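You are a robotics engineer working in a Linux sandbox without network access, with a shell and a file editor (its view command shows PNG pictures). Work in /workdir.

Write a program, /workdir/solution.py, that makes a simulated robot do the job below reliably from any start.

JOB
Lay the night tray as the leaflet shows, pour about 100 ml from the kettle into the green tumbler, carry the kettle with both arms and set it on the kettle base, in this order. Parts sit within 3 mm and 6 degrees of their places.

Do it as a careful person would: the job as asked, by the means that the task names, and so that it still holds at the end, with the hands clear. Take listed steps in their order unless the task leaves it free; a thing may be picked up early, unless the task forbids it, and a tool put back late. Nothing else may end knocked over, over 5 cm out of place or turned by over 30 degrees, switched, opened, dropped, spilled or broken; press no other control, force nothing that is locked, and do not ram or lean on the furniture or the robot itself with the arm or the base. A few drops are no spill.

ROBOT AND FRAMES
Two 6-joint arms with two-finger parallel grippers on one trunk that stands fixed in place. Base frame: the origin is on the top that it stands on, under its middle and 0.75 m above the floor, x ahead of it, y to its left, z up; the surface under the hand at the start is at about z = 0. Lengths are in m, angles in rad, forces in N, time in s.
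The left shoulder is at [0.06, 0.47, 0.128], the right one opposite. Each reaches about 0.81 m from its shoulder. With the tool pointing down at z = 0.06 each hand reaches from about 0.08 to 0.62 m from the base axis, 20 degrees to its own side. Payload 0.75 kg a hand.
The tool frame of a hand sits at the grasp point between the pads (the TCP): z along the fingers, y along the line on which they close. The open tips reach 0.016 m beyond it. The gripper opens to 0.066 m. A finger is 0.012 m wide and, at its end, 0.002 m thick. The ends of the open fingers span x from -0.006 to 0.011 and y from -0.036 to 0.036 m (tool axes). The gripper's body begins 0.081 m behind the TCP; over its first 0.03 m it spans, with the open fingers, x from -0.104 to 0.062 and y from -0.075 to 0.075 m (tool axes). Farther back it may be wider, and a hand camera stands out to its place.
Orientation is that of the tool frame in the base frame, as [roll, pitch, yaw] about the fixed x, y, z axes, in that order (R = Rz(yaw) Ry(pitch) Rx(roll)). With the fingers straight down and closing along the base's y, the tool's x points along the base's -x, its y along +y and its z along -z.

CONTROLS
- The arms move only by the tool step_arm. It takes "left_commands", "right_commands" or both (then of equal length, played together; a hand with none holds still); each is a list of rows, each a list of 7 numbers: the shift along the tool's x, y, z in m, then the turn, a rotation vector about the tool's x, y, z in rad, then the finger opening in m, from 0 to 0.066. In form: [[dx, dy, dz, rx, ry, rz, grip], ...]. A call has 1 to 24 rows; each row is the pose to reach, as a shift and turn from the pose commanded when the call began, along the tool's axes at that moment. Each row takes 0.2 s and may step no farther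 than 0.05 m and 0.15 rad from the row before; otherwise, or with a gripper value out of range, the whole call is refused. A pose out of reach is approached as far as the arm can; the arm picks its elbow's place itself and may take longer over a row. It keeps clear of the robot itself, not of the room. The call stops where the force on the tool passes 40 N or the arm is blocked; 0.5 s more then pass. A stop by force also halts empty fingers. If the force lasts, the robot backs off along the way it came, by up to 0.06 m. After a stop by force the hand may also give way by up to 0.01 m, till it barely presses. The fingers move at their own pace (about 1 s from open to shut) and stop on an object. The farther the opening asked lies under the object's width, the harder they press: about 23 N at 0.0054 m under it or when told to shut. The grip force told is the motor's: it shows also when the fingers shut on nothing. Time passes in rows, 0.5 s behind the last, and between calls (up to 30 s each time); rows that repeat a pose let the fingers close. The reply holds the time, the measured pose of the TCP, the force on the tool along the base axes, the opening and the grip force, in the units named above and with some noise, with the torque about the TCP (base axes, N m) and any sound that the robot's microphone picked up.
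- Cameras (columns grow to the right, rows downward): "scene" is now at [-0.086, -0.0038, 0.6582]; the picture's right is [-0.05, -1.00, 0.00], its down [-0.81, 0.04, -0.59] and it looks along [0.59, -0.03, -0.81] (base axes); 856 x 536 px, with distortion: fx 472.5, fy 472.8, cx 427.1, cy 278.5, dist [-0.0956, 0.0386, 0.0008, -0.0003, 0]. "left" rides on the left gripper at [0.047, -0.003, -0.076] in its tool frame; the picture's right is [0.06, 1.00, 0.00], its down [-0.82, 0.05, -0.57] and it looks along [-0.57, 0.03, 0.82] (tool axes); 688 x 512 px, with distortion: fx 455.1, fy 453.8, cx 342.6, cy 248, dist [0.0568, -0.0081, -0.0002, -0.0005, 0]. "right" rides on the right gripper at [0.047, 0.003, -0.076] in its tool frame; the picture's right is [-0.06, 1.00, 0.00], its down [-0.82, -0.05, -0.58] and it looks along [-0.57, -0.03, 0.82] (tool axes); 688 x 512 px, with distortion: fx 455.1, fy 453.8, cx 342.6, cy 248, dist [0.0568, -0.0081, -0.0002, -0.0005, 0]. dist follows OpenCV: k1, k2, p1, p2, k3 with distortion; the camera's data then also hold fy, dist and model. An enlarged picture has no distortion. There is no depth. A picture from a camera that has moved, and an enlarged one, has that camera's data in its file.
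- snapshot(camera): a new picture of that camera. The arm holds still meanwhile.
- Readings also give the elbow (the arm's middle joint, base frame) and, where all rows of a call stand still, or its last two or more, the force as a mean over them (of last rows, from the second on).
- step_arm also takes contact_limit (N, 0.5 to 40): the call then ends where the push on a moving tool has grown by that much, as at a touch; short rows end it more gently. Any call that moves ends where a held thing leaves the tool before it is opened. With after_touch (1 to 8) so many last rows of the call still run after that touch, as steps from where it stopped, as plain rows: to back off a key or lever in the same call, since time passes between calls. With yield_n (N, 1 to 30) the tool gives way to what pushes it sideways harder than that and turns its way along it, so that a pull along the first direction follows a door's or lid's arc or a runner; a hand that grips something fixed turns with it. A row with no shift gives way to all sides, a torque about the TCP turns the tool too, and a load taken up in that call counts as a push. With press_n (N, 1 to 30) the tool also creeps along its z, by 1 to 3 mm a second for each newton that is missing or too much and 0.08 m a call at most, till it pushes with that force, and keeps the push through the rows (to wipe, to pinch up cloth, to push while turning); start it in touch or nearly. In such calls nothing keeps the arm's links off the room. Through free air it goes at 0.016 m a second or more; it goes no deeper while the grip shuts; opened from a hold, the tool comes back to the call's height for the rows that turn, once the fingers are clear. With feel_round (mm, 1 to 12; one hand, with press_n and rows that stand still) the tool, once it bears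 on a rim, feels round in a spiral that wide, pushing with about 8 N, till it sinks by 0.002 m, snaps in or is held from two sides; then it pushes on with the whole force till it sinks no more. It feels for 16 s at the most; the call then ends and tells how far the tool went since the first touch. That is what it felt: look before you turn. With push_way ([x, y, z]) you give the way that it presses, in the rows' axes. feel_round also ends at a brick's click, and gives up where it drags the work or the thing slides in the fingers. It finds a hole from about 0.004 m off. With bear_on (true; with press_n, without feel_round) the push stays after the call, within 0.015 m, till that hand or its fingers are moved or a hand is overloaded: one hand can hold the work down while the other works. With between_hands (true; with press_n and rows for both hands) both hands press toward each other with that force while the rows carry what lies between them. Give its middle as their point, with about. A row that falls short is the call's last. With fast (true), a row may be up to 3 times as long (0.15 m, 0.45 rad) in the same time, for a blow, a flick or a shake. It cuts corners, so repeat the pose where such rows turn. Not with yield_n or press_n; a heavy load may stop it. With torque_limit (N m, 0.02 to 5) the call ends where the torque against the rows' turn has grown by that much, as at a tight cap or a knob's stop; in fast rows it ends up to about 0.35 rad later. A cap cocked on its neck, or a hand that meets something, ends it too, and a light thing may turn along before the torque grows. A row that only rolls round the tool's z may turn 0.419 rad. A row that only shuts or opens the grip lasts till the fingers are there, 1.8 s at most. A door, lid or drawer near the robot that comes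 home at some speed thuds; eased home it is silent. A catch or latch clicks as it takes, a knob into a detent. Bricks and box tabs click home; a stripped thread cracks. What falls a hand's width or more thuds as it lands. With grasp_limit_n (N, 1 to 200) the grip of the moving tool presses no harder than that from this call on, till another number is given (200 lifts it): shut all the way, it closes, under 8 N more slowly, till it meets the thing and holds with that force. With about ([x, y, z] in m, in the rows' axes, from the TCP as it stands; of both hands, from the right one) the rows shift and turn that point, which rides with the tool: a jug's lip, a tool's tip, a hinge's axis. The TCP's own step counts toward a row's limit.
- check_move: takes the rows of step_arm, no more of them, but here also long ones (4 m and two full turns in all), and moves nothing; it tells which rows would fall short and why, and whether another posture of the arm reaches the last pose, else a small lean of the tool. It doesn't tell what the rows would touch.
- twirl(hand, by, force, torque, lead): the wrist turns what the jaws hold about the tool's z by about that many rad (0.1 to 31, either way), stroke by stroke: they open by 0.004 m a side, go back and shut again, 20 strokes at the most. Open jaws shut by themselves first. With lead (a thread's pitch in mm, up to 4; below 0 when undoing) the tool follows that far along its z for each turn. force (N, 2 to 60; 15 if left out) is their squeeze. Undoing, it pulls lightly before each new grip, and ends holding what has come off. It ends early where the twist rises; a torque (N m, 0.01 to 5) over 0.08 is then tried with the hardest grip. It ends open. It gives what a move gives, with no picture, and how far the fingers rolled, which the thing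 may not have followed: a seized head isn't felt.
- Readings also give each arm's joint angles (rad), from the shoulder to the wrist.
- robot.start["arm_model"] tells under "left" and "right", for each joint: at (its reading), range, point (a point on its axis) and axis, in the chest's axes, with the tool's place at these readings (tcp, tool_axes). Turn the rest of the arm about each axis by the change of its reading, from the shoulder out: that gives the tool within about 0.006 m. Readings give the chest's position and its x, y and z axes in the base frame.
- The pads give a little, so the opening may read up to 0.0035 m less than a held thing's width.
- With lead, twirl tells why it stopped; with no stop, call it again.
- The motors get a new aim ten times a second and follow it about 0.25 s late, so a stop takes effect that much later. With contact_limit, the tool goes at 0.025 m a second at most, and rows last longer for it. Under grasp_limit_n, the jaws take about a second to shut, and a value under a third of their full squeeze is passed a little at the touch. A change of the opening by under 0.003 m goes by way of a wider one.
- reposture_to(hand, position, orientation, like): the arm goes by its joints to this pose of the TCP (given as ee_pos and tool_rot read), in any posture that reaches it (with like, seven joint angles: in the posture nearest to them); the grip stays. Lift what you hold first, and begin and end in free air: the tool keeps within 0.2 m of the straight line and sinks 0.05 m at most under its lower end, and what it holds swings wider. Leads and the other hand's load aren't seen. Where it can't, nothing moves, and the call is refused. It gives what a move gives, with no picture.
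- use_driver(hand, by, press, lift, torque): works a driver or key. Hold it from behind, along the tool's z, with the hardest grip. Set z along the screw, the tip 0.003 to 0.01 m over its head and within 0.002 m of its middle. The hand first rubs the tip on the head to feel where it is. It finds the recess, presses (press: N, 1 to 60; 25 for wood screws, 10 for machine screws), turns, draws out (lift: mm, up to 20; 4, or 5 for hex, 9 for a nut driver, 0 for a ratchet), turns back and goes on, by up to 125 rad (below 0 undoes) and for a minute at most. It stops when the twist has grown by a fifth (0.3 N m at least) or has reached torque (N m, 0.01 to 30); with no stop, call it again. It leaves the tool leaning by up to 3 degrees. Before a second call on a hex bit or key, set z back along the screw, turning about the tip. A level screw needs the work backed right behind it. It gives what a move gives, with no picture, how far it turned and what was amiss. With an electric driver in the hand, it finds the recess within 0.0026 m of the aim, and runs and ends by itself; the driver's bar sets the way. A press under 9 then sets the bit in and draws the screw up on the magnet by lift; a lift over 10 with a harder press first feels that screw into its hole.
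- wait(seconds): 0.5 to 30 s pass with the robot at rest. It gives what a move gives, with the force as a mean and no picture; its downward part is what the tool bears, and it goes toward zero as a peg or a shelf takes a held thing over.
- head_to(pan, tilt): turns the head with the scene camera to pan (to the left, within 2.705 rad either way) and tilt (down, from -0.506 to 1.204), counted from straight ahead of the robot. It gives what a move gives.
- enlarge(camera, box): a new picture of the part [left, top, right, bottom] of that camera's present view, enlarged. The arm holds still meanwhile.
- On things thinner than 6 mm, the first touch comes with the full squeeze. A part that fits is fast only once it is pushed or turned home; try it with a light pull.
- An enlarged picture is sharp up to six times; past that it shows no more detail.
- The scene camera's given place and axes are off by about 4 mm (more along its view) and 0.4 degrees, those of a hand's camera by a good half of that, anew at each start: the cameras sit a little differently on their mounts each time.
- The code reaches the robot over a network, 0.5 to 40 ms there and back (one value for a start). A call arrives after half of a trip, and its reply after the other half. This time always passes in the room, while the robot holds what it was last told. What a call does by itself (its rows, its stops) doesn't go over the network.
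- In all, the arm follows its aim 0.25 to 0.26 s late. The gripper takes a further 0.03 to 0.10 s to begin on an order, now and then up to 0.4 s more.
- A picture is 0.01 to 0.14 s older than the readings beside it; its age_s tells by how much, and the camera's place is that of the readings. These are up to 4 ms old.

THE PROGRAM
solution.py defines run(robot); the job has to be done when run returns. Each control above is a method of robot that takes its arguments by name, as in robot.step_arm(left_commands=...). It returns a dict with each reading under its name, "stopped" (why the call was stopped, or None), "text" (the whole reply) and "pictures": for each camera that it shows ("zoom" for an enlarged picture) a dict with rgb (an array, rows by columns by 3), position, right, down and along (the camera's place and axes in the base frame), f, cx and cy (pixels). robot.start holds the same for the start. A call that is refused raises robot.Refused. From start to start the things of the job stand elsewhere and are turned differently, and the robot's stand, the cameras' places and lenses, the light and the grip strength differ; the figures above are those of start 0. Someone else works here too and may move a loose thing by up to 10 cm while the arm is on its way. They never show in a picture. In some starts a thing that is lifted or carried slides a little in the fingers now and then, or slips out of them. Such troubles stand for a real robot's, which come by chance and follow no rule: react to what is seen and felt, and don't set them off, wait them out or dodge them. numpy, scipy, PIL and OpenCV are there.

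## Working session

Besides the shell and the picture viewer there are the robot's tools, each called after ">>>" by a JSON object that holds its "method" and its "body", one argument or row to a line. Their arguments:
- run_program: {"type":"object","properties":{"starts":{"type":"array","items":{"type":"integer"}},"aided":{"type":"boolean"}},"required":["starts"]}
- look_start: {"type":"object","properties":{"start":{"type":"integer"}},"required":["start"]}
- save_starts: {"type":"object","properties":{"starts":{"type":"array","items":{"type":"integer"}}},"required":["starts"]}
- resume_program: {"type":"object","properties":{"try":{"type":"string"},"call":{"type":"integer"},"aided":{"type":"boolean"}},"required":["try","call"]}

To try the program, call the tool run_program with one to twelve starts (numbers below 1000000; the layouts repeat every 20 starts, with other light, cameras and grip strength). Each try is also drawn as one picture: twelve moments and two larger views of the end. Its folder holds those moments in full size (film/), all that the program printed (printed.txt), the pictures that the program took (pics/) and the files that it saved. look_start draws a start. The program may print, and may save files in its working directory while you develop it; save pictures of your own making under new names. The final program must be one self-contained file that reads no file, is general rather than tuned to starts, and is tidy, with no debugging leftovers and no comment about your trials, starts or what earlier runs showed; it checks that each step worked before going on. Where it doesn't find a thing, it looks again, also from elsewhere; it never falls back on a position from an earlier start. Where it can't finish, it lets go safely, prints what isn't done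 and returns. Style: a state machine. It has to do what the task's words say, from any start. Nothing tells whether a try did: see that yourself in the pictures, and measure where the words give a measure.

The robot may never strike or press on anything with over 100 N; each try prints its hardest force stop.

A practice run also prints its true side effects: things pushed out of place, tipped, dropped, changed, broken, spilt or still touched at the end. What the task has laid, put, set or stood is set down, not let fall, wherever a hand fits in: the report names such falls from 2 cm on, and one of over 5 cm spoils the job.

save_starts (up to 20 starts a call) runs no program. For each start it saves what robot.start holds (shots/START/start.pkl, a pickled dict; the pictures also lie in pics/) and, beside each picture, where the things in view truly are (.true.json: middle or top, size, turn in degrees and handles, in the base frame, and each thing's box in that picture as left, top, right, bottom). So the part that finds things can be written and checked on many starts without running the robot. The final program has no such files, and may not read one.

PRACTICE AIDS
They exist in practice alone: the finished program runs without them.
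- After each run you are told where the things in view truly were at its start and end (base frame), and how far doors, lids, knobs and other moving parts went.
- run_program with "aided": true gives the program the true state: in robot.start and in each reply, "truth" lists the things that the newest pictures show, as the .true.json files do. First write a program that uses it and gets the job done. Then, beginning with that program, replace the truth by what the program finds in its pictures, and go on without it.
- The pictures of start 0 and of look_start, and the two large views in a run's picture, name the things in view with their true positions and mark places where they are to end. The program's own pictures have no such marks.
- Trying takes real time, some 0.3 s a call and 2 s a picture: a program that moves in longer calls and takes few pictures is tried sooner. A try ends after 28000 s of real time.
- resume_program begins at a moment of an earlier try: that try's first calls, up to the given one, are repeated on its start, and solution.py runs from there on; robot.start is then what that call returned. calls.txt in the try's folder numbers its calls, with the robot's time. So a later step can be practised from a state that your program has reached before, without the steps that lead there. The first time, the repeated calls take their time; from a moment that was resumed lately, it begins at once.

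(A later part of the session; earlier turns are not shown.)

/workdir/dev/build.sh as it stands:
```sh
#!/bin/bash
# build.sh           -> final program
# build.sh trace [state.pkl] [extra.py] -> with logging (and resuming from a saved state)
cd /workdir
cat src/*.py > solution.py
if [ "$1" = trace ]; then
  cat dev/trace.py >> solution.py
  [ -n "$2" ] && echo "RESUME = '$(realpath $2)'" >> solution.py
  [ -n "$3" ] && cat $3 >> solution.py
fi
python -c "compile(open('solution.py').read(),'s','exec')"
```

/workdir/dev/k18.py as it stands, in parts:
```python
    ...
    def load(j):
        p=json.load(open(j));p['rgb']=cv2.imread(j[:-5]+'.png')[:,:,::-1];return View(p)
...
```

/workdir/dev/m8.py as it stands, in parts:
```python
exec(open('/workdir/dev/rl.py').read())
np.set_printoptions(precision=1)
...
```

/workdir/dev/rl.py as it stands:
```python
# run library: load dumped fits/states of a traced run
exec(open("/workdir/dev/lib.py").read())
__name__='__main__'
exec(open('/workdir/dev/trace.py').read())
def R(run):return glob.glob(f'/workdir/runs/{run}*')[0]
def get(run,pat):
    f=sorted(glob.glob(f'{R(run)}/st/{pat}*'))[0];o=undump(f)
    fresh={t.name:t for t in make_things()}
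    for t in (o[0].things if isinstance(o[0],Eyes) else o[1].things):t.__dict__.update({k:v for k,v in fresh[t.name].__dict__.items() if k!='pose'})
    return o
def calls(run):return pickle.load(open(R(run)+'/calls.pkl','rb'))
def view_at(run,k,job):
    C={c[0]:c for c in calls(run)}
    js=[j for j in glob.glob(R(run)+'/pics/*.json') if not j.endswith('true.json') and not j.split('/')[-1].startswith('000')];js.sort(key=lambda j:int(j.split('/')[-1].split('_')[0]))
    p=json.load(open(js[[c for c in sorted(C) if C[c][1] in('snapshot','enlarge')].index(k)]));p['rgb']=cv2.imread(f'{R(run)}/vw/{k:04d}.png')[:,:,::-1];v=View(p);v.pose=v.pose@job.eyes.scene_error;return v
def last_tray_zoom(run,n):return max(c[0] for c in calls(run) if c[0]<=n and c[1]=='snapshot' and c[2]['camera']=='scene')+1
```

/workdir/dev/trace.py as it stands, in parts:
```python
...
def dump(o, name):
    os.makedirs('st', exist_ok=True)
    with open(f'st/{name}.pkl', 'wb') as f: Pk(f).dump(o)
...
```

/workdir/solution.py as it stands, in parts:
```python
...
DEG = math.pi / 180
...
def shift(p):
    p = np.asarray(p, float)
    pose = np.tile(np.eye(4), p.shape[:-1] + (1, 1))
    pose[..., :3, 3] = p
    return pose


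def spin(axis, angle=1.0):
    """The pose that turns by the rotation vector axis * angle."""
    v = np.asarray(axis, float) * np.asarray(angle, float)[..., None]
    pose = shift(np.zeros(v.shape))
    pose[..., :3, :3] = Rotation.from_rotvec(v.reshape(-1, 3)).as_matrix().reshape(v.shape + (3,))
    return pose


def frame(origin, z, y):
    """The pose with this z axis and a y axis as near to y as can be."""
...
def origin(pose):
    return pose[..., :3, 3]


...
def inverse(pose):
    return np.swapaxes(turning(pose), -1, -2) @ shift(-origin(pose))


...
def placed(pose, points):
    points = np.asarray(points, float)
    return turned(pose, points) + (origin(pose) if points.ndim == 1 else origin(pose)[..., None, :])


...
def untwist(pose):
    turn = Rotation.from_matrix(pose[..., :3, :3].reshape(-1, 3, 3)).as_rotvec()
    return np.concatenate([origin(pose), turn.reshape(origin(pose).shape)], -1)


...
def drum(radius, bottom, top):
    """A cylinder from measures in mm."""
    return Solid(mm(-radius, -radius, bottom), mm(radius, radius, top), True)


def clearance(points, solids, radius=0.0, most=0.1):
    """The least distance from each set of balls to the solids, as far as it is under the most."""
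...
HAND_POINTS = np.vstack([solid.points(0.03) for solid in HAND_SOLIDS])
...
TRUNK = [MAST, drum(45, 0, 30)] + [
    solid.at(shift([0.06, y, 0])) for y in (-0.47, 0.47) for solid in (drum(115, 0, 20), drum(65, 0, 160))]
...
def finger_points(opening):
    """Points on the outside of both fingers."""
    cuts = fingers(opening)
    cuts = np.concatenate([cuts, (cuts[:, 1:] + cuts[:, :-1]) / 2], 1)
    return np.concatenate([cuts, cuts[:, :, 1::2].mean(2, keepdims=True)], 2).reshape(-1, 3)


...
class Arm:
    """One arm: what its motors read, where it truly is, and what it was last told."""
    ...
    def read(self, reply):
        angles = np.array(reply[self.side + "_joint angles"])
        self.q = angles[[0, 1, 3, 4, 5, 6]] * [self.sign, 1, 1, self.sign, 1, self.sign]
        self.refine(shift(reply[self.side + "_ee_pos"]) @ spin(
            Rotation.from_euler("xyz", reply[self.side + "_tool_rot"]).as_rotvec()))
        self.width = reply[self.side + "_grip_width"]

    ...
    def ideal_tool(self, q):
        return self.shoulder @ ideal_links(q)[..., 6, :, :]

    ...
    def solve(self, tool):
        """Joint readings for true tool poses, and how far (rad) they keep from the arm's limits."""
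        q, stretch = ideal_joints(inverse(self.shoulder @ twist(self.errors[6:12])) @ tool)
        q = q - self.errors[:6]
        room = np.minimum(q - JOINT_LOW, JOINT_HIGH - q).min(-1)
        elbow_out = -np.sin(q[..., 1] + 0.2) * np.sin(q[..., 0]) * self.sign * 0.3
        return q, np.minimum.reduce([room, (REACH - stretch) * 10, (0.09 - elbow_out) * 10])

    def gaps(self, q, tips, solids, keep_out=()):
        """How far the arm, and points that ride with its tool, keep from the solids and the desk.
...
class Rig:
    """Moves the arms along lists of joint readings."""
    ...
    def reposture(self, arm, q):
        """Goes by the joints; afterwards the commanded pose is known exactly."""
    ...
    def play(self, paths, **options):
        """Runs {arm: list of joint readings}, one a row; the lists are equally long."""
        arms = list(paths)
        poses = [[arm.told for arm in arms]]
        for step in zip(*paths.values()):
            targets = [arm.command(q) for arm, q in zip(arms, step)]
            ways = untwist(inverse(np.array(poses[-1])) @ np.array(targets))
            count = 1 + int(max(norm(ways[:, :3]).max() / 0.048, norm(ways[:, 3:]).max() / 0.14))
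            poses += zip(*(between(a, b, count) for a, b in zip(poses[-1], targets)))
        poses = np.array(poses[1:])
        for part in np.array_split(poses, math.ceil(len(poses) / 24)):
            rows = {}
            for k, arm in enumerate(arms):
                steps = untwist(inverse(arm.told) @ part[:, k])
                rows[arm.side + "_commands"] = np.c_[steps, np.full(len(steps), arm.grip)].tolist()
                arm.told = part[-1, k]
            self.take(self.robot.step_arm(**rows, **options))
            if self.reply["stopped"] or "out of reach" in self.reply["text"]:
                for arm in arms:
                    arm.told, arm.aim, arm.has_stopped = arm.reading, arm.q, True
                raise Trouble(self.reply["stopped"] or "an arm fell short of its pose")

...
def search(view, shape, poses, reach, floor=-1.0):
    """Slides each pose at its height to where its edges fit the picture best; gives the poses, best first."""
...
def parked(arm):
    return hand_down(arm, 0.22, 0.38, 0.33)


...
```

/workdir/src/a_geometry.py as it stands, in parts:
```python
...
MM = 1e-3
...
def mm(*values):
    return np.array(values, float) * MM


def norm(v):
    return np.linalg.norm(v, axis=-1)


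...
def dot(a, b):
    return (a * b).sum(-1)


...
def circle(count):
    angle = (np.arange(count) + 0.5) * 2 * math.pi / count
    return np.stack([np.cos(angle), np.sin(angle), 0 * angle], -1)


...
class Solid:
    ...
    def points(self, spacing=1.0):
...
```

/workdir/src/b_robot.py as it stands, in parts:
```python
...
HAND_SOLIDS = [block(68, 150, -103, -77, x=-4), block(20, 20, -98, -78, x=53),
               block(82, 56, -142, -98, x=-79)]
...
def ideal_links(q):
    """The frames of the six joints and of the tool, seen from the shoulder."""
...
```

View /workdir/v/b.png

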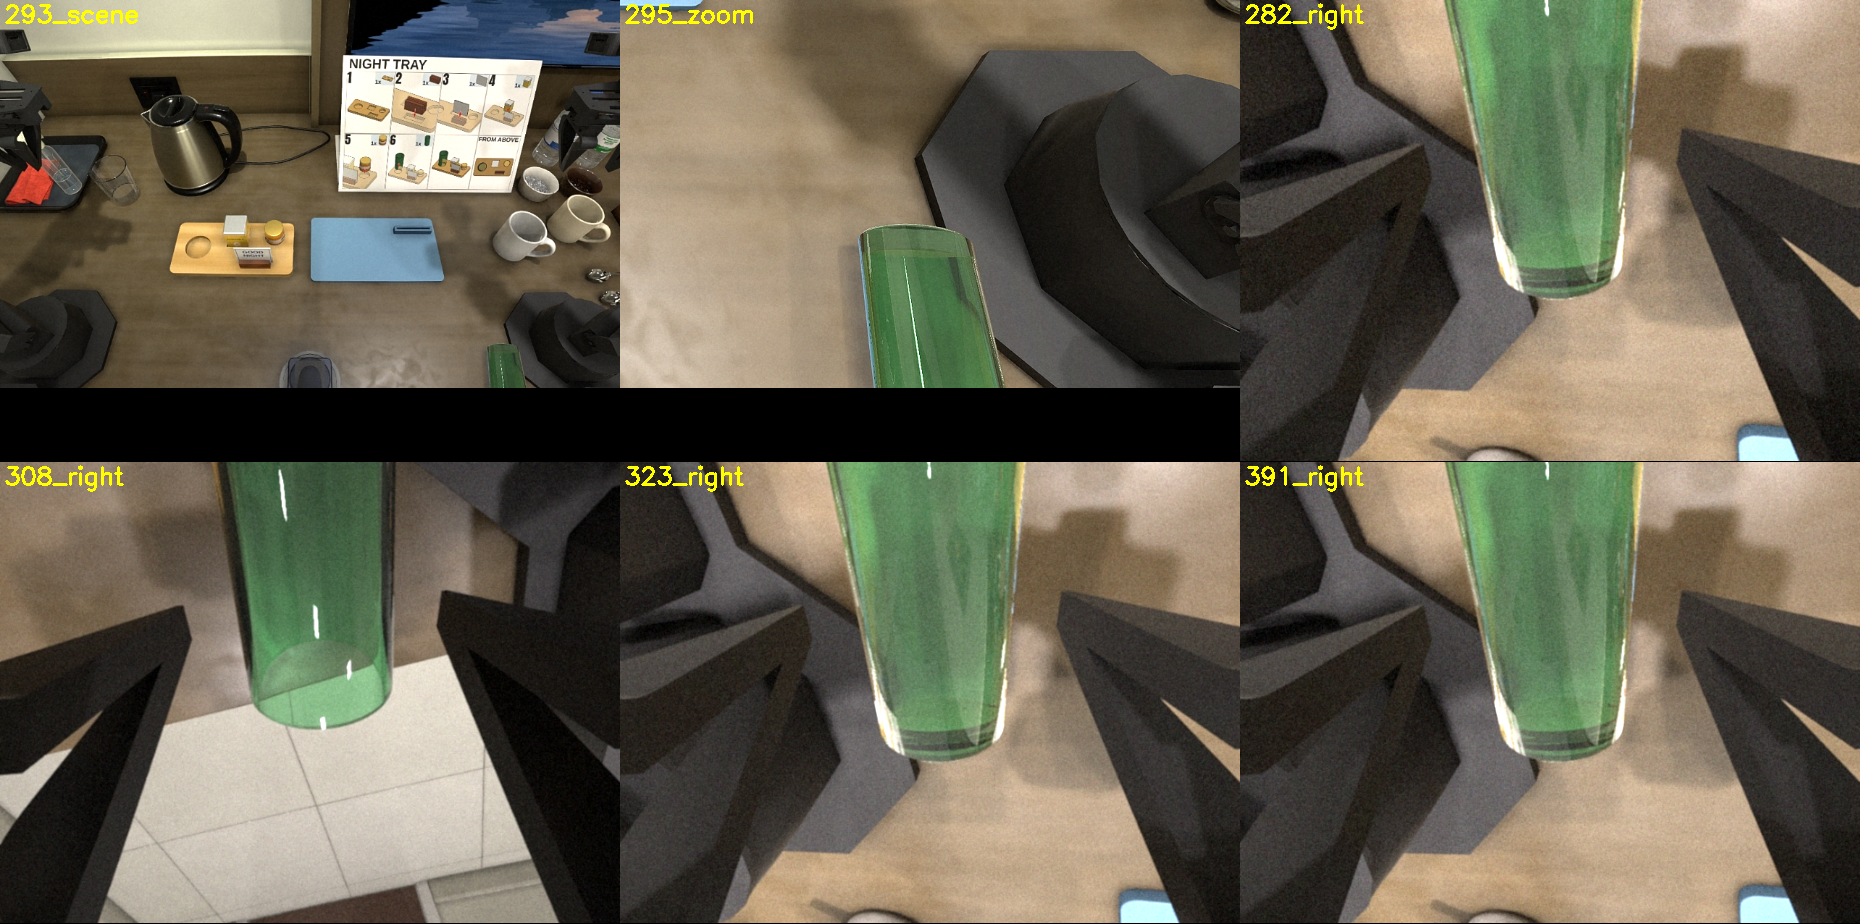

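```bash
cd /workdir; sed -n 140,170p dev/trace.py; cat > dev/x_keep.py <<'E'
# test bed: how close to its own base does the robot let the hand come? (check_move only)
def run(robot):
    import pickle
    rig = Rig(robot); rng = np.random.default_rng(1); out = []
    for arm in rig.arms: rig.reposture(arm, parked(arm))
    for arm, count in ((rig.right, 260), (rig.left, 40)):
        s = arm.sign
        for az0 in (40, 95):
            base = origin(arm.shoulder) * [1, 1, 0]
            way = lambda az: np.array([math.cos(az * DEG), s * math.sin(az * DEG), 0])
            rig.reposture(arm, arm.solve(frame(base + 0.2 * way(az0) + 0.2 * Z, -Z, np.cross(Z, way(az0))))[0])
            n = 0
            while n < count / 2:
                az, r = az0 + rng.uniform(-28, 22), rng.uniform(0.11, 0.2)
                yaw, pitch, roll, opening = rng.uniform(-170, 170), rng.uniform(-35, 35), rng.uniform(-24, 24), rng.choice([0.0, 0.04, 0.066, 0.066])
                tool = shift(base + r * way(az) + 0.017 * Z) @ spin(Z, (s * az + yaw) * DEG) @ frame(np.zeros(3), -Z, Y) @ spin(Y, pitch * DEG) @ spin(X, roll * DEG)
                tools = shift(np.outer(np.linspace(0.16, 0, 17), Z)) @ tool
                q, room = arm.solve(tools)
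                if room.min() < 0 or np.abs(q[0] - arm.aim).max() > 2.6: continue
                if arm.gaps(q[-1], finger_points(opening), TRUNK) < -0.008: continue
                lead = arm.ideal_tool(arm.aim + np.linspace(0, 1, 8)[1:-1, None] * (q[0] - arm.aim))
                rows = untwist(inverse(arm.told) @ np.concatenate([lead, tools]))
                n += 1
                try: text = robot.check_move(**{arm.side + '_commands': np.c_[rows, np.full(len(rows), opening)].tolist()})['text']
                except robot.Refused as e: text = 'REFUSED ' + str(e)
                out.append((arm.side, opening, tools, text))
        rig.reposture(arm, parked(arm))
    pickle.dump(out, open('keep.pkl', 'wb'))
    for o in out[:4]: print(o[3][:600])
E
cat src/*.py dev/x_keep.py > solution.py
```

```text
            if 'patch' in globals(): patch(job)
        else: job = Job(px)
        TR['job'] = job
        job.run()
    except Exception:
        note(traceback.format_exc()); print(traceback.format_exc()[-700:])
    finally:
        pickle.dump(px.calls, open('calls.pkl', 'wb')); note(f"END clock{px.clock:.0f} real{time.time() - TR['t0']:.0f} cpu{time.process_time():.0f}")
```

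>>> {"method": "run_program", "body": {
  "starts": [9],
  "aided": true
}}

```text
start 9: the program ran to its end; ended at 17 s after 308 calls; force stops 0; side effects: none; picture: runs/028_start9/film.png
truly, at the start (base frame, m): bamboo night tray middle [0.26, 0.16, 0.008], turned -90.0 degrees; green tumbler middle [0.304, -0.026, 0.063], turned -169.0 degrees; camomile tin middle [0.464, 0.047, 0.031], turned 31.0 degrees; mini honey jar middle [0.157, 0.08, 0.023], turned 143.0 degrees; card holder middle [0.225, -0.22, 0.023], turned -90.0 degrees; good night card middle [0.305, -0.22, 0.038], turned -90.0 degrees; kettle middle [0.482, 0.258, 0.108], turned -93.0 degrees; kettle base middle [0.483, 0.285, 0.012], turned -93.0 degrees; kettle switch middle [0.478, 0.184, 0.197], turned to 0.0 degrees (shut 0.0, open 14.0); kettle lid middle [0.484, 0.286, 0.192], turned to -0.0 degrees (shut 0.0, open 80.0); mug middle [0.26, -0.445, 0.043], turned -125.0 degrees; lid middle [0.535, -0.62, 0.21], turned -80.0 degrees; mug middle [0.3, -0.585, 0.043], turned -140.0 degrees; sugar pot middle [0.425, -0.545, 0.021], turned -90.0 degrees; still water bottle middle [0.535, -0.62, 0.107], turned -80.0 degrees; teaspoon middle [0.2, -0.645, 0.007], turned 94.0 degrees
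truly, at the end (base frame, m): bamboo night tray middle [0.26, 0.16, 0.008], turned -90.0 degrees; green tumbler middle [0.304, -0.026, 0.063], turned -169.0 degrees; camomile tin middle [0.464, 0.047, 0.031], turned 31.0 degrees; mini honey jar middle [0.157, 0.08, 0.023], turned 143.0 degrees; card holder middle [0.225, -0.22, 0.023], turned -90.0 degrees; good night card middle [0.305, -0.22, 0.038], turned -90.0 degrees; kettle middle [0.482, 0.258, 0.108], turned -93.0 degrees; kettle base middle [0.483, 0.285, 0.012], turned -93.0 degrees; mug middle [0.26, -0.445, 0.043], turned -125.0 degrees; kettle lid middle [0.484, 0.286, 0.192], turned to -0.0 degrees (shut 0.0, open 80.0); kettle switch middle [0.478, 0.184, 0.197], turned to 0.0 degrees (shut 0.0, open 14.0); glass middle [0.405, 0.444, 0.05], turned -70.0 degrees; mug middle [0.3, -0.585, 0.043], turned -140.0 degrees; night tray leaflet middle [0.512, -0.275, 0.133], turned -90.0 degrees; spray bottle middle [0.43, 0.589, 0.103], turned -162.0 degrees; night board middle [0.265, -0.135, 0.011], turned -90.0 degrees
truly, parts that move: kettle switch turns from 0 (shut) to 14 (open) degrees: 0 at the start, 0 to 0 on the way, 0 at the end; kettle lid turns from 0 (shut) to 80 (open) degrees: -0 at the start, -0 to -0 on the way, -0 at the end; spray trigger turns from 0 (shut) to 20 (open) degrees: -0 at the start, -0 to -0 on the way, -0 at the end; hair dryer switch slides from 0 (shut) to 12 (open) mm: -0 at the start, -0 to -0 on the way, -0 at the end; left desk drawer slides from 0 (shut) to 350 (open) mm: 0 at the start, 0 to 0 on the way, 0 at the end
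right hand would fall short: row 22, 23 (row 22: the arm would meet the robot's body; short by 0.013 m and 0.0 rad; no clear posture reaches the last pose from here; it does with the tool turned by [-0.192, 0.192, -0.035] rad about the base axes)
every row is in reach
every row is in reach
every row is in reach
```

```bash
cd /workdir; dev/build.sh; md5sum solution.py dev/solution_027.py; ls runs/028_start9; cat > dev/m9.py <<'E'
exec(open('/workdir/dev/rl.py').read())
import re
out=pickle.load(open('/workdir/runs/028_start9/keep.pkl','rb'))
print(collections.Counter(re.sub(r'[-\d.]+','#',o[3])[:0]+(re.search(r'\(row \d+: ([^;]*)',o[3]).group(1) if 'short' in o[3] else o[3][:30]) for o in out))
rows=[]
for side,opening,tools,text in out:
    arm=Arm(side);short=[]
    if 'fall short' in text:
        short=[int(x) for x in re.search(r'short: row ([\d, ]+)',text).group(1).split(',') if x.strip()]
        if "robot's body" not in text: continue
    first=(min(short)-7) if short else 17
    if first<=0: print('early',text[:150]);continue
    local=inverse(shift(origin(arm.shoulder)*[1,1,0]))
    def g(k):
        t=local@tools[k]
        f,h=placed(t,finger_points(opening)),placed(t,HAND_POINTS)
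        return [clearance(p,[s],most=1.)*1e3 for p in (f,h) for s in (drum(115,0,20),drum(65,0,160))]
    rows.append((side,opening,first,g(first-1),g(first) if first<17 else None))
bad=[r for r in rows if r[4] is not None]
print(len(rows),len(bad))
for r in sorted(bad,key=lambda r:-min(r[4]))[:40]:print(r[0],r[1],r[2],np.round(r[3]),np.round(r[4]))
print('ok, least gaps');
for r in sorted([r for r in rows if r[4] is None],key=lambda r:min(r[3]))[:15]:print(r[0],r[1],np.round(r[3]))
E
python dev/m9.py
```

```text
98b6004f4388ac328f996aa83cf68dc1  solution.py
98b6004f4388ac328f996aa83cf68dc1  dev/solution_027.py
calls.txt
film
film.png
keep.pkl
pics
printed.txt
solution.py
Counter({'every row is in reach': 227, "the arm would meet the robot's body": 73})
300 73
left 0.04 9 [ 65.  52. 154.  67.] [ 55.  52. 145.  63.]
left 0.0 9 [ 63.  55. 155.  57.] [ 53.  55. 145.  52.]
right 0.0 9 [ 62.  49. 152.  56.] [ 52.  49. 143.  50.]
right 0.0 8 [ 71.  47. 148.  52.] [ 62.  46. 139.  48.]
right 0.04 10 [ 54.  49. 147.  54.] [ 46.  49. 138.  50.]
right 0.0 10 [ 60.  72. 144.  48.] [ 51.  72. 135.  44.]
left 0.066 9 [ 66.  43. 156.  53.] [ 56.  43. 146.  48.]
right 0.066 10 [ 56.  43. 144.  64.] [ 47.  43. 135.  60.]
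right 0.0 10 [ 51.  56. 138.  59.] [ 42.  56. 130.  55.]
left 0.0 9 [ 62.  49. 147.  47.] [ 52.  49. 138.  41.]
right 0.066 9 [ 61.  46. 154.  46.] [ 51.  46. 145.  41.]
right 0.066 9 [ 56.  41. 136.  59.] [ 46.  41. 128.  54.]
right 0.04 9 [ 68.  53. 161.  47.] [ 59.  53. 151.  40.]
right 0.04 9 [ 62.  40. 149.  54.] [ 54.  40. 140.  47.]
right 0.0 9 [ 68.  69. 153.  45.] [ 59.  69. 143.  40.]
left 0.0 14 [55. 80. 99. 37.] [50. 80. 89. 37.]
right 0.066 9 [ 70.  36. 148.  53.] [ 60.  36. 139.  47.]
right 0.0 13 [52. 63. 83. 36.] [47. 63. 74. 36.]
right 0.04 11 [ 51.  52. 129.  37.] [ 41.  52. 120.  36.]
right 0.0 9 [ 59.  40. 143.  44.] [ 49.  40. 134.  35.]
right 0.0 9 [ 62.  52. 150.  43.] [ 53.  52. 141.  35.]
right 0.0 14 [50. 76. 72. 34.] [45. 76. 62. 34.]
right 0.04 10 [ 44.  35. 130.  42.] [ 34.  35. 121.  39.]
left 0.04 9 [ 65.  37. 155.  41.] [ 56.  37. 146.  34.]
left 0.0 12 [ 48.  71. 128.  34.] [ 42.  71. 119.  34.]
right 0.0 12 [ 44.  67. 123.  33.] [ 37.  67. 114.  33.]
right 0.066 8 [ 68.  33. 153.  45.] [ 58.  33. 144.  36.]
right 0.04 9 [ 62.  39. 133.  39.] [ 53.  39. 124.  33.]
right 0.0 16 [52. 80. 67. 33.] [46. 80. 59. 33.]
right 0.04 9 [ 65.  38. 147.  40.] [ 55.  38. 137.  32.]
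right 0.04 9 [ 61.  39. 131.  35.] [ 51.  39. 121.  32.]
right 0.0 13 [63. 76. 80. 31.] [58. 76. 70. 31.]
right 0.0 9 [ 61.  46. 144.  38.] [ 51.  46. 135.  31.]
right 0.066 9 [ 69.  31. 160.  41.] [ 59.  30. 150.  34.]
right 0.04 12 [46. 47. 82. 27.] [38. 47. 74. 27.]
right 0.0 11 [ 49.  60. 126.  28.] [ 40.  60. 116.  27.]
right 0.04 13 [ 34.  56. 116.  36.] [ 27.  56. 106.  36.]
right 0.066 14 [32. 48. 93. 40.] [27. 48. 83. 40.]
right 0.066 12 [ 37.  36. 113.  30.] [ 27.  36. 103.  30.]
right 0.0 14 [55. 74. 76. 26.] [49. 74. 66. 26.]
ok, least gaps
right 0.066 [-3. 47. 76. 66.]
right 0.04 [-0. 50. 80. 38.]
right 0.066 [-0. 50. 82. 54.]
right 0.0 [ 0. 50. 81. 55.]
left 0.066 [ 1. 51. 82. 62.]
right 0.066 [ 2. 52. 83. 52.]
left 0.04 [ 3. 51. 57. 45.]
right 0.066 [ 4. 54. 84. 55.]
right 0.04 [ 4. 48. 66. 43.]
right 0.066 [ 5. 46. 64. 46.]
right 0.04 [ 5. 55. 71. 35.]
right 0.066 [ 5. 55. 90. 68.]
right 0.04 [40. 66. 72.  6.]
right 0.066 [ 6. 56. 87. 70.]
right 0.04 [ 7. 51. 68. 43.]
```

```bash
cd /workdir; cat > dev/m9.py <<'E'
exec(open('/workdir/dev/rl.py').read())
import re
out=pickle.load(open('/workdir/runs/028_start9/keep.pkl','rb'))
S=[]
for side,opening,tools,text in out:
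    arm=Arm(side);short=[]
    if 'fall short' in text:
        m=re.search(r'short: row ([\d, ]+)',text) or re.search(r'rows? ([\d, ]+)',text)
        short=[int(x) for x in m.group(1).split(',') if x.strip()]
    first=(min(short)-7) if short else 17
    local=inverse(shift(origin(arm.shoulder)*[1,1,0]))
    S.append((side,opening,first,local@tools,text,arm.solve(tools)[0]))
if __name__=='__main__' and len(sys.argv)>1:
  for s in [s for s in S if s[2]<17][:6]:print(s[4])
  im=np.full((700,1800,3),255,np.uint8)
  for side,op,first,t,text,q in S:
    k=min(first,16);p=origin(t[k]);r=norm(p[:2]);az=math.atan2(p[1]*(1 if side=='right' else -1),p[0])/DEG
    c=(0,0,255) if first<17 else (0,160,0)
    cv2.circle(im,(int((r-.1)*7000)+50,650-int(p[2]*5000)+np.random.randint(-8,8)),4,c,-1)
    x,y=r*math.cos(az*DEG),r*math.sin(az*DEG)
    cv2.circle(im,(int(1300+x*2400),650-int(y*2400)),4,c,-1)
  for r in range(100,210,10):cv2.putText(im,str(r),(int((r/1e3-.1)*7000)+35,690),0,.5,(0,0,0))
  for z in range(0,130,20):cv2.putText(im,str(z),(2,650-z*5),0,.5,(0,0,0))
  for r in (115,150,200):cv2.circle(im,(1300,650),int(r*2.4),(0,0,0),1)
  cv2.imwrite('v/a.png',im)
E
python dev/m9.py 1
```

```text
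right hand would fall short: row 22, 23 (row 22: the arm would meet the robot's body; short by 0.013 m and 0.0 rad; no clear posture reaches the last pose from here; it does with the tool turned by [-0.192, 0.192, -0.035] rad about the base axes)
right hand would fall short: row 16, 17, 18, 19, 20, 21, 22, 23 (row 16: the arm would meet the robot's body; short by 0.013 m and 0.0 rad; no clear posture reaches the last pose from here; it does with the tool turned by [-0.017, 0.244, 0.087] rad about the base axes)
right hand would fall short: row 20, 21, 22, 23 (row 20: the arm would meet the robot's body; short by 0.004 m and 0.0 rad; no clear posture reaches the last pose from here; it does with the tool turned by [-0.244, 0.017, 0.087] rad about the base axes)
right hand would fall short: row 23 (row 23: the arm would meet the robot's body; short by 0.004 m and 0.0 rad; no clear posture reaches the last pose from here; it does with the tool turned by [-0.122, -0.227, -0.07] rad about the base axes)
right hand would fall short: row 17, 18, 19, 20, 21, 22, 23 (row 17: the arm would meet the robot's body; short by 0.006 m and 0.0 rad; no clear posture reaches the last pose from here)
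right hand would fall short: row 16, 17, 18, 19, 20, 21, 22, 23 (row 16: the arm would meet the robot's body; short by 0.004 m and 0.0 rad; no clear posture reaches the last pose from here; it does with the tool turned by [-0.314, 0.419, -0.07] rad about the base axes)
```

View /workdir/v/a.png

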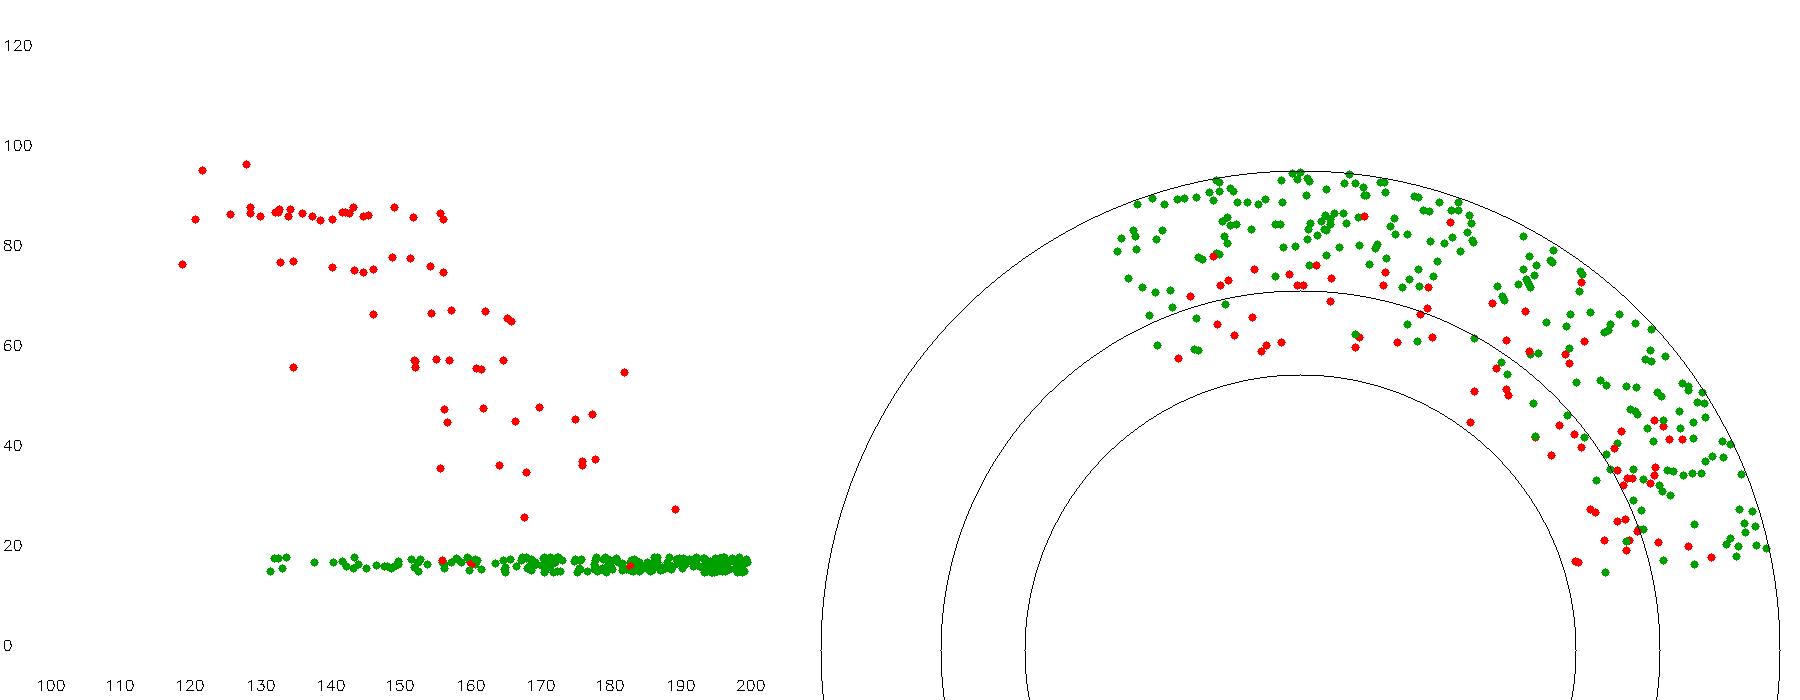

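```bash
cd /workdir; cat > dev/m10.py <<'E'
import sys; sys.argv=sys.argv[:1]
exec(open('/workdir/dev/m9.py').read())
good=np.array([t[k] for _,_,f,t,_,_ in S for k in range(max(0,f-3),f)]); bad=np.array([t[f] for _,_,f,t,_,_ in S if f<17])
qg=np.array([q[k] for _,_,f,t,_,q in S for k in range(max(0,f-3),f)]); qb=np.array([q[f] for _,_,f,t,_,q in S if f<17])
def score(name,dg,db):
    ts=np.sort(db);best=min(((dg<t).sum()+(db>=t).sum(),t) for t in np.r_[ts+1e-6]);return best[0],name,round(best[1]*1e3,1),round(db.max()*1e3,1),int((dg<db.max()).sum())
res=[]
sets={'hand':HAND_POINTS,'body':HAND_SOLIDS[0].points(.03),'motor':HAND_SOLIDS[2].points(.03)}
for z in range(-160,1,10):sets[f'axis{z}']=mm(0,0,z)[None]
for name,P in sets.items():
  for H in range(60,260,10):
    for R in (0.1,30,65,90):
      s=[drum(R,0,H)]
      res.append(score((name,R,H),clearance(placed(good,P),s,most=1.),clearance(placed(bad,P),s,most=1.)))
for r in sorted(res,key=lambda r:r[0])[:8]:print(r)
for j in range(6):print(j,np.round(np.percentile(qb[:,j],[0,10,50,90,100]),2).tolist(),np.round(np.percentile(qg[:,j],[0,10,50,90,100]),2).tolist())
print(len(good),len(bad))
E
python dev/m10.py
```

```text
(np.int64(68), ('body', 0.1, 100), np.float64(96.1), np.float64(150.5), 671)
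(np.int64(68), ('body', 65, 110), np.float64(29.4), np.float64(90.8), 690)
(np.int64(68), ('body', 90, 140), np.float64(0.9), np.float64(52.2), 565)
(np.int64(69), ('body', 0.1, 90), np.float64(97.2), np.float64(155.1), 696)
(np.int64(69), ('body', 30, 90), np.float64(69.3), np.float64(129.8), 710)
(np.int64(69), ('body', 90, 120), np.float64(6.0), np.float64(67.8), 694)
(np.int64(69), ('body', 90, 130), np.float64(2.8), np.float64(59.5), 626)
(np.int64(69), ('axis-40', 30, 100), np.float64(108.6), np.float64(156.3), 486)
0 [-1.62, -0.35, 0.67, 1.69, 1.98] [-1.9, -0.41, 0.96, 1.72, 1.98]
1 [-0.57, -0.45, -0.32, -0.2, -0.03] [-0.62, -0.39, -0.14, 0.05, 0.25]
2 [2.41, 2.45, 2.55, 2.66, 2.73] [2.21, 2.36, 2.5, 2.62, 2.73]
3 [-0.78, -0.44, 0.06, 0.47, 0.69] [-0.75, -0.35, 0.04, 0.43, 0.76]
4 [0.76, 0.97, 1.24, 1.44, 1.49] [0.66, 0.92, 1.14, 1.39, 1.62]
5 [-2.54, -2.27, -0.52, 1.51, 2.32] [-2.71, -2.26, -0.05, 1.95, 2.76]
900 73
```

```bash
cd /workdir; cat >> dev/m10.py <<'E'
print('---')
Lg,Lb=ideal_links(qg),ideal_links(qb)
res=[]
sets['fingers']=finger_points(.066)
for x in (-100,-50,50):
  for z in (-140,-110,-80):sets[f'p{x},{z}']=mm(x,0,z)[None]
for name,P in sets.items():
  for link in (0,1):
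    pg,pb=[placed(inverse(L[:,link])@L[:,6],P) for L in (Lg,Lb)]
    for lo in (-130,-60,-30,0,30):
      for hi in (0,30,60,120,250):
        if hi<lo:continue
        for x in (-20,0,20,40):
          d=lambda p:norm(p-np.stack([0*p[...,0]+x*MM,0*p[...,0],p[...,2].clip(lo*MM,hi*MM)],-1)).min(-1)
          res.append(score((name,link,lo,hi,x),d(pg),d(pb)))
for r in sorted(res,key=lambda r:r[0])[:10]:print(r)
E
python dev/m10.py | sed -n '/---/,$p'
```

```text
---
(np.int64(69), ('body', 1, -30, 0, 40), np.float64(48.8), np.float64(102.6), 611)
(np.int64(69), ('body', 1, -30, 30, 40), np.float64(48.8), np.float64(102.6), 615)
(np.int64(69), ('body', 1, -30, 60, 40), np.float64(48.8), np.float64(102.6), 615)
(np.int64(69), ('body', 1, -30, 120, 40), np.float64(48.8), np.float64(102.6), 615)
(np.int64(69), ('body', 1, -30, 250, 40), np.float64(48.8), np.float64(102.6), 615)
(np.int64(69), ('fingers', 1, -130, 0, 20), np.float64(47.0), np.float64(91.5), 346)
(np.int64(69), ('fingers', 1, -130, 0, 40), np.float64(28.2), np.float64(73.6), 363)
(np.int64(69), ('fingers', 1, -130, 30, 20), np.float64(47.0), np.float64(91.5), 346)
(np.int64(69), ('fingers', 1, -130, 30, 40), np.float64(28.2), np.float64(73.6), 363)
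(np.int64(69), ('fingers', 1, -130, 60, 20), np.float64(47.0), np.float64(91.5), 346)
```

```bash
cd /workdir; cat > dev/m11.py <<'E'
import sys; sys.argv=sys.argv[:1]
exec(open('/workdir/dev/m9.py').read())
np.set_printoptions(precision=0)
B=sorted([s for s in S if s[2]<17],key=lambda s:norm(origin(s[3][0])[:2]));G=sorted([s for s in S if s[2]==17],key=lambda s:norm(origin(s[3][0])[:2]))
def show(s):
    side,op,f,t,text,q=s;k=min(f,16);L=ideal_links(q[k]);T=inverse(L[0])@L[6]
    m=re.search(r'short by ([\d.]+)',text)
    print(side[0],op,f,'tcp',(origin(T)+[0,0,.128])*1e3,'z',T[:3,2]*100,'x',T[:3,0]*100,'q',np.round(q[k],2).tolist(),m and m.group(1))
for s in B[::2]:show(s)
print()
for s in G[:24]:show(s)
E
python dev/m11.py
```

```text
r 0.04 10 tcp [116. -27.  77.] z [-48. -13. -87.] x [-74.  59.  32.] q [1.16, -0.28, 2.51, -0.14, 1.43, 0.65] 0.01
r 0.066 8 tcp [119.  27.  97.] z [-31.  14. -94.] x [-93.  17.  33.] q [0.08, -0.48, 2.53, 0.14, 1.42, 0.15] 0.008
r 0.0 8 tcp [123. -35.  97.] z [-41. -18. -89.] x [-84. -32.  45.] q [1.96, -0.37, 2.48, -0.18, 1.46, -0.31] 0.01
r 0.0 9 tcp [129.   4.  87.] z [-46.   2. -89.] x [-68.  64.  36.] q [1.36, -0.29, 2.45, 0.02, 1.45, 0.69] 0.004
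r 0.066 9 tcp [132.  11.  87.] z [-33.   6. -94.] x [-85. -45.  27.] q [1.88, -0.39, 2.5, 0.06, 1.38, -0.48] 0.01
r 0.0 9 tcp [131.  23.  87.] z [-39.  11. -91.] x [-43.  85.  29.] q [0.49, -0.34, 2.48, 0.12, 1.41, 1.01] 0.005
r 0.04 9 tcp [132.  23.  87.] z [-50.  11. -86.] x [ 61. -66. -44.] q [1.6, -0.24, 2.43, 0.11, 1.47, -2.43] 0.01
r 0.066 10 tcp [134.  -9.  77.] z [-51.  -4. -86.] x [-78. -40.  48.] q [1.33, -0.2, 2.43, -0.05, 1.44, -0.41] 0.013
l 0.04 9 tcp [136. -11.  87.] z [-32.  -6. -94.] x [ -8. 100.  -3.] q [-0.35, -0.39, 2.49, -0.06, 1.37, 1.52] 0.004
r 0.04 9 tcp [136.  29.  87.] z [-18.  15. -97.] x [  6. -99. -16.] q [0.69, -0.51, 2.56, 0.15, 1.28, -1.7] 0.01
r 0.04 10 tcp [140. -13.  77.] z [-39.  -7. -92.] x [-68.  69.  24.] q [1.91, -0.29, 2.47, -0.07, 1.36, 0.78] 0.011
r 0.04 9 tcp [128. -62.  87.] z [-43. -31. -85.] x [ 47.  73. -50.] q [0.75, -0.29, 2.49, -0.32, 1.42, 2.32] 0.011
r 0.066 9 tcp [139. -35.  87.] z [-46. -18. -87.] x [-50. -76.  42.] q [1.21, -0.24, 2.43, -0.18, 1.45, -0.86] 0.004
r 0.0 10 tcp [123.  76.  77.] z [-21.  38. -90.] x [-32. -90. -30.] q [0.08, -0.48, 2.63, 0.41, 1.25, -1.46] 0.006
r 0.066 9 tcp [145.  -1.  87.] z [-27.  -0. -96.] x [-45. -88.  13.] q [0.67, -0.39, 2.48, -0.0, 1.33, -1.08] 0.006
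r 0.0 11 tcp [137. -52.  67.] z [-33. -26. -91.] x [ -2. -96.  28.] q [1.85, -0.31, 2.54, -0.28, 1.27, -1.37] 0.008
l 0.066 9 tcp [148.  22.  87.] z [-34.  11. -93.] x [-70.  63.  33.] q [-0.49, -0.33, 2.45, 0.11, 1.37, 0.66] 0.005
r 0.0 9 tcp [149. -31.  87.] z [-29. -16. -94.] x [  3.  98. -17.] q [0.72, -0.36, 2.47, -0.16, 1.33, 1.69] 0.006
r 0.04 12 tcp [143.  53.  57.] z [-25.  27. -93.] x [ -4. -96. -27.] q [0.86, -0.33, 2.58, 0.29, 1.17, -1.72] 0.006
l 0.04 10 tcp [129. -85.  77.] z [-29. -43. -86.] x [ 11.  88. -47.] q [0.1, -0.37, 2.59, -0.46, 1.28, 1.97] 0.012
r 0.0 12 tcp [114. 106.  57.] z [-28.  53. -80.] x [16. 85. 51.] q [0.23, -0.33, 2.7, 0.61, 1.18, 1.3] 0.004
r 0.04 9 tcp [155. -10.  87.] z [-25.  -5. -97.] x [-21. -97.  11.] q [0.64, -0.38, 2.47, -0.05, 1.3, -1.32] 0.004
r 0.066 10 tcp [122. -97.  77.] z [-30. -49. -82.] x [-41. -71.  57.] q [0.97, -0.36, 2.62, -0.53, 1.28, -0.79] 0.01
r 0.066 13 tcp [147.  52.  47.] z [-20.  26. -94.] x [ 22. -93. -30.] q [1.01, -0.33, 2.61, 0.3, 1.09, -1.99] 0.009
l 0.0 12 tcp [155. -23.  57.] z [-27. -11. -96.] x [-39. -90.  22.] q [-1.62, -0.29, 2.52, -0.12, 1.18, -1.08] 0.008
r 0.066 16 tcp [160.  -1.  17.] z [-24.  -0. -97.] x [   1. -100.    0.] q [1.69, -0.17, 2.58, -0.01, 0.97, -1.58] 0.004
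r 0.04 12 tcp [131.  93.  57.] z [-28.  47. -84.] x [ 49. -68. -54.] q [0.91, -0.29, 2.63, 0.53, 1.18, -2.48] 0.004
r 0.04 13 tcp [158.  34.  47.] z [-28.  17. -94.] x [ 42. -86. -28.] q [0.24, -0.23, 2.52, 0.19, 1.15, -2.15] 0.004
r 0.066 14 tcp [158. -44.  37.] z [-25. -22. -94.] x [  2. -97.  22.] q [1.09, -0.22, 2.56, -0.25, 1.07, -1.41] 0.007
r 0.066 11 tcp [148.  73.  67.] z [ -7.  37. -93.] x [-29.  88.  37.] q [0.61, -0.48, 2.65, 0.43, 1.09, 1.04] 0.006
r 0.0 13 tcp [145.  82.  47.] z [-21.  41. -89.] x [-86.  35.  37.] q [-0.04, -0.29, 2.63, 0.48, 1.09, 0.16] 0.01
r 0.0 14 tcp [144.  86.  37.] z [-34.  43. -84.] x [-54.  64.  55.] q [1.25, -0.14, 2.58, 0.5, 1.14, 0.56] 0.005
r 0.066 13 tcp [165.  57.  47.] z [ -6.  29. -96.] x [ 52. -81. -28.] q [0.49, -0.37, 2.63, 0.36, 0.97, -2.35] 0.006
l 0.0 14 tcp [166.  59.  37.] z [-17.  29. -94.] x [11. 95. 28.] q [-0.92, -0.25, 2.59, 0.35, 1.01, 1.43] 0.004
r 0.066 14 tcp [175. -32.  37.] z [  3. -16. -99.] x [-79. -61.   7.] q [0.74, -0.4, 2.67, -0.22, 0.85, -0.52] 0.008
l 0.0 16 tcp [ 146. -110.   17.] z [-13. -55. -82.] x [ 17. -83.  53.] q [-0.78, -0.16, 2.73, -0.78, 0.9, -1.11] 0.006
r 0.0 16 tcp [175.  81.  17.] z [  2.  40. -91.] x [-15. -90. -40.] q [0.49, -0.25, 2.71, 0.63, 0.76, -1.9] 0.004

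r 0.0 17 tcp [131. -14.  17.] z [-52.  -7. -85.] x [-76.  49.  42.] q [0.36, -0.01, 2.52, -0.08, 1.18, 0.55] None
r 0.066 17 tcp [131.  16.  17.] z [-53.   8. -84.] x [-85.  -1.  53.] q [1.77, 0.0, 2.51, 0.09, 1.19, -0.04] None
r 0.04 17 tcp [132.   8.  17.] z [-36.   4. -93.] x [-87. -37.  32.] q [0.68, -0.15, 2.6, 0.05, 1.06, -0.4] None
r 0.04 17 tcp [129.  33.  17.] z [-37.  16. -91.] x [-91. -27.  32.] q [1.66, -0.15, 2.61, 0.19, 1.07, -0.36] None
r 0.066 17 tcp [133.   9.  17.] z [-52.   4. -85.] x [-84. -22.  50.] q [1.33, 0.0, 2.5, 0.05, 1.19, -0.24] None
r 0.066 17 tcp [137.  11.  17.] z [-44.   5. -90.] x [-82. -44.  37.] q [1.13, -0.07, 2.54, 0.06, 1.12, -0.48] None
l 0.066 17 tcp [138. -27.  17.] z [-54. -14. -83.] x [-83. -10.  56.] q [-1.81, 0.04, 2.48, -0.14, 1.21, -0.05] None
r 0.066 17 tcp [141. -14.  17.] z [-49.  -7. -87.] x [-86. -11.  49.] q [0.91, -0.01, 2.5, -0.08, 1.17, -0.08] None
r 0.04 17 tcp [137.  38.  17.] z [-56.  19. -81.] x [-83. -16.  53.] q [0.25, 0.06, 2.48, 0.21, 1.22, -0.23] None
r 0.066 17 tcp [138. -38.  17.] z [-54. -19. -82.] x [-78. -26.  57.] q [1.52, 0.04, 2.48, -0.21, 1.2, -0.19] None
r 0.066 17 tcp [143.   7.  17.] z [-54.   4. -84.] x [-80.  30.  53.] q [0.27, 0.04, 2.46, 0.04, 1.21, 0.29] None
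l 0.04 17 tcp [131.  61.  17.] z [-40.  30. -86.] x [-88.  11.  45.] q [-1.36, -0.08, 2.59, 0.35, 1.09, -0.05] None
r 0.066 17 tcp [145.   6.  17.] z [-40.   3. -92.] x [-89.  22.  40.] q [1.83, -0.08, 2.54, 0.04, 1.1, 0.2] None
r 0.04 17 tcp [137. -53.  17.] z [-51. -26. -82.] x [ 64.  52. -56.] q [1.33, 0.02, 2.51, -0.29, 1.18, 2.68] None
r 0.04 17 tcp [147.  17.  17.] z [-40.   9. -91.] x [-78.  50.  39.] q [1.67, -0.08, 2.53, 0.1, 1.1, 0.48] None
r 0.066 17 tcp [146. -24.  17.] z [-53. -12. -84.] x [-81. -24.  54.] q [0.81, 0.04, 2.46, -0.13, 1.2, -0.2] None
r 0.0 17 tcp [148. -12.  17.] z [-47.  -6. -88.] x [-88.  -2.  47.] q [0.81, -0.01, 2.49, -0.07, 1.16, 0.01] None
r 0.04 17 tcp [140. -52.  17.] z [-50. -26. -82.] x [ 54.  65. -54.] q [1.42, 0.03, 2.5, -0.29, 1.18, 2.51] None
r 0.066 17 tcp [150.   8.  17.] z [-41.   4. -91.] x [-84.  38.  39.] q [0.29, -0.06, 2.52, 0.04, 1.11, 0.37] None
r 0.0 17 tcp [149. -14.  17.] z [-49.  -7. -87.] x [-78. -41.  48.] q [0.63, 0.02, 2.47, -0.08, 1.18, -0.39] None
r 0.0 17 tcp [151. -13.  17.] z [-44.  -6. -90.] x [ 57. -79. -22.] q [0.65, -0.03, 2.49, -0.07, 1.13, -2.2] None
l 0.066 17 tcp [151.  21.  17.] z [-19.  10. -98.] x [-84. -52.  11.] q [-0.48, -0.24, 2.64, 0.13, 0.94, -0.63] None
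l 0.0 17 tcp [151.  21.  17.] z [-49.  11. -86.] x [ 65. -61. -45.] q [-0.56, 0.02, 2.46, 0.12, 1.18, -2.53] None
r 0.066 17 tcp [152.  16.  17.] z [-36.   8. -93.] x [-84. -46.  29.] q [1.82, -0.1, 2.54, 0.09, 1.07, -0.52] None
```

```bash
cd /workdir; cat > dev/m12.py <<'E'
import sys; sys.argv=sys.argv[:1]
exec(open('/workdir/dev/m9.py').read())
from scipy.optimize import least_squares
np.set_printoptions(precision=1)
B=[s for s in S if s[2]<17];G=[s for s in S if s[2]==17 and norm(origin(s[3][0])[:2])<.18]
qb=[]
for side,op,f,t,text,q in B:
    sh=float(re.search(r'short by ([\d.]+)',text).group(1));qb.append(q[f]+(q[f-1]-q[f])*(sh-.003)/.01)
qb=np.array(qb);qg=np.array([s[5][6::2] for s in G]).reshape(-1,6)
Lb,Lg=ideal_links(qb),ideal_links(qg)
P0=np.vstack([s.points(.015) for s in HAND_SOLIDS]);print(len(P0),len(HAND_POINTS))
rng=np.random.default_rng(0)
def seg(p,a,b):
    t=(dot(p-a,b-a)/(dot(b-a,b-a)+1e-9)).clip(0,1);return norm(p-a-t[...,None]*(b-a))
for link in (0,1):
  Tb,Tg=[inverse(L[:,link])@L[:,6] for L in (Lb,Lg)]
  for name,P in (('hand',HAND_POINTS),('body',HAND_SOLIDS[0].points(.015)),('axis',np.outer(np.arange(-200,0,5)*MM,Z)),('free',None)):
    def res(v):
        a,b=np.array([v[0],0,v[1]]),np.array([v[2],0,v[3]])
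        Q=P if P is not None else np.linspace([v[5],-v[6],v[7]],[v[5],v[6],v[7]],15)
        db,dg=[seg(placed(T,Q),a,b).min(-1)-v[4] for T in (Tb,Tg)]
        return np.r_[db,np.minimum(dg,0)]*1e3
    fits=[least_squares(res,np.r_[rng.uniform(-.02,.05),rng.uniform(-.1,.05),rng.uniform(-.02,.05),rng.uniform(0,.15),.07,rng.uniform(-.03,.03),.06,-.09],x_scale=.01,max_nfev=30,loss='soft_l1',f_scale=2) for _ in range(4)]
    f=min(fits,key=lambda f:f.cost);r=res(f.x)
    print(link,name,round(f.cost),f.x*1e3,'rms %.1f'%r[:len(qb)].std(),'range',r[:len(qb)].min().round(1),r[:len(qb)].max().round(1),'ok viol',r[len(qb):].min().round(1),flush=True)
E
timeout 400 python dev/m12.py
```

```text
298 90
0 hand 498 [ 96.9 -52.6 113.8  56.9   6.5  13.8  60.  -90. ] rms 5.2 range -4.5 17.7 ok viol -5.5
0 body 363 [ 85.5 -59.8 127.9  53.7   3.9  -8.5  60.  -90. ] rms 4.8 range -3.2 22.4 ok viol -3.6
0 axis 643 [168.2 155.3 213.3  15.4   3.   -9.8  60.  -90. ] rms 5.4 range -2.8 23.3 ok viol -2.9
0 free 583 [ 59.7 -36.9  59.2 -55.3  92.   -0.2  24.1 -50.3] rms 6.6 range -12.4 20.0 ok viol -4.0
1 hand 516 [ 89.3 -75.7 183.3 233.1   6.4  19.3  60.  -90. ] rms 5.6 range -5.2 20.4 ok viol -5.8
1 body 377 [107.5 -57.4 136.3  28.9   3.2  13.9  60.  -90. ] rms 4.8 range -2.8 22.0 ok viol -2.7
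1 axis 831 [-15.1 -10.1 149.8  33.5  48.9 -14.5  60.  -90. ] rms 6.5 range -17.9 14.5 ok viol -16.7
1 free 0 [  -5.3  310.8   59.6  300.   299.9   -0.     0.  -199.7] rms 0.0 range -0.0 0.0 ok viol -0.0
```

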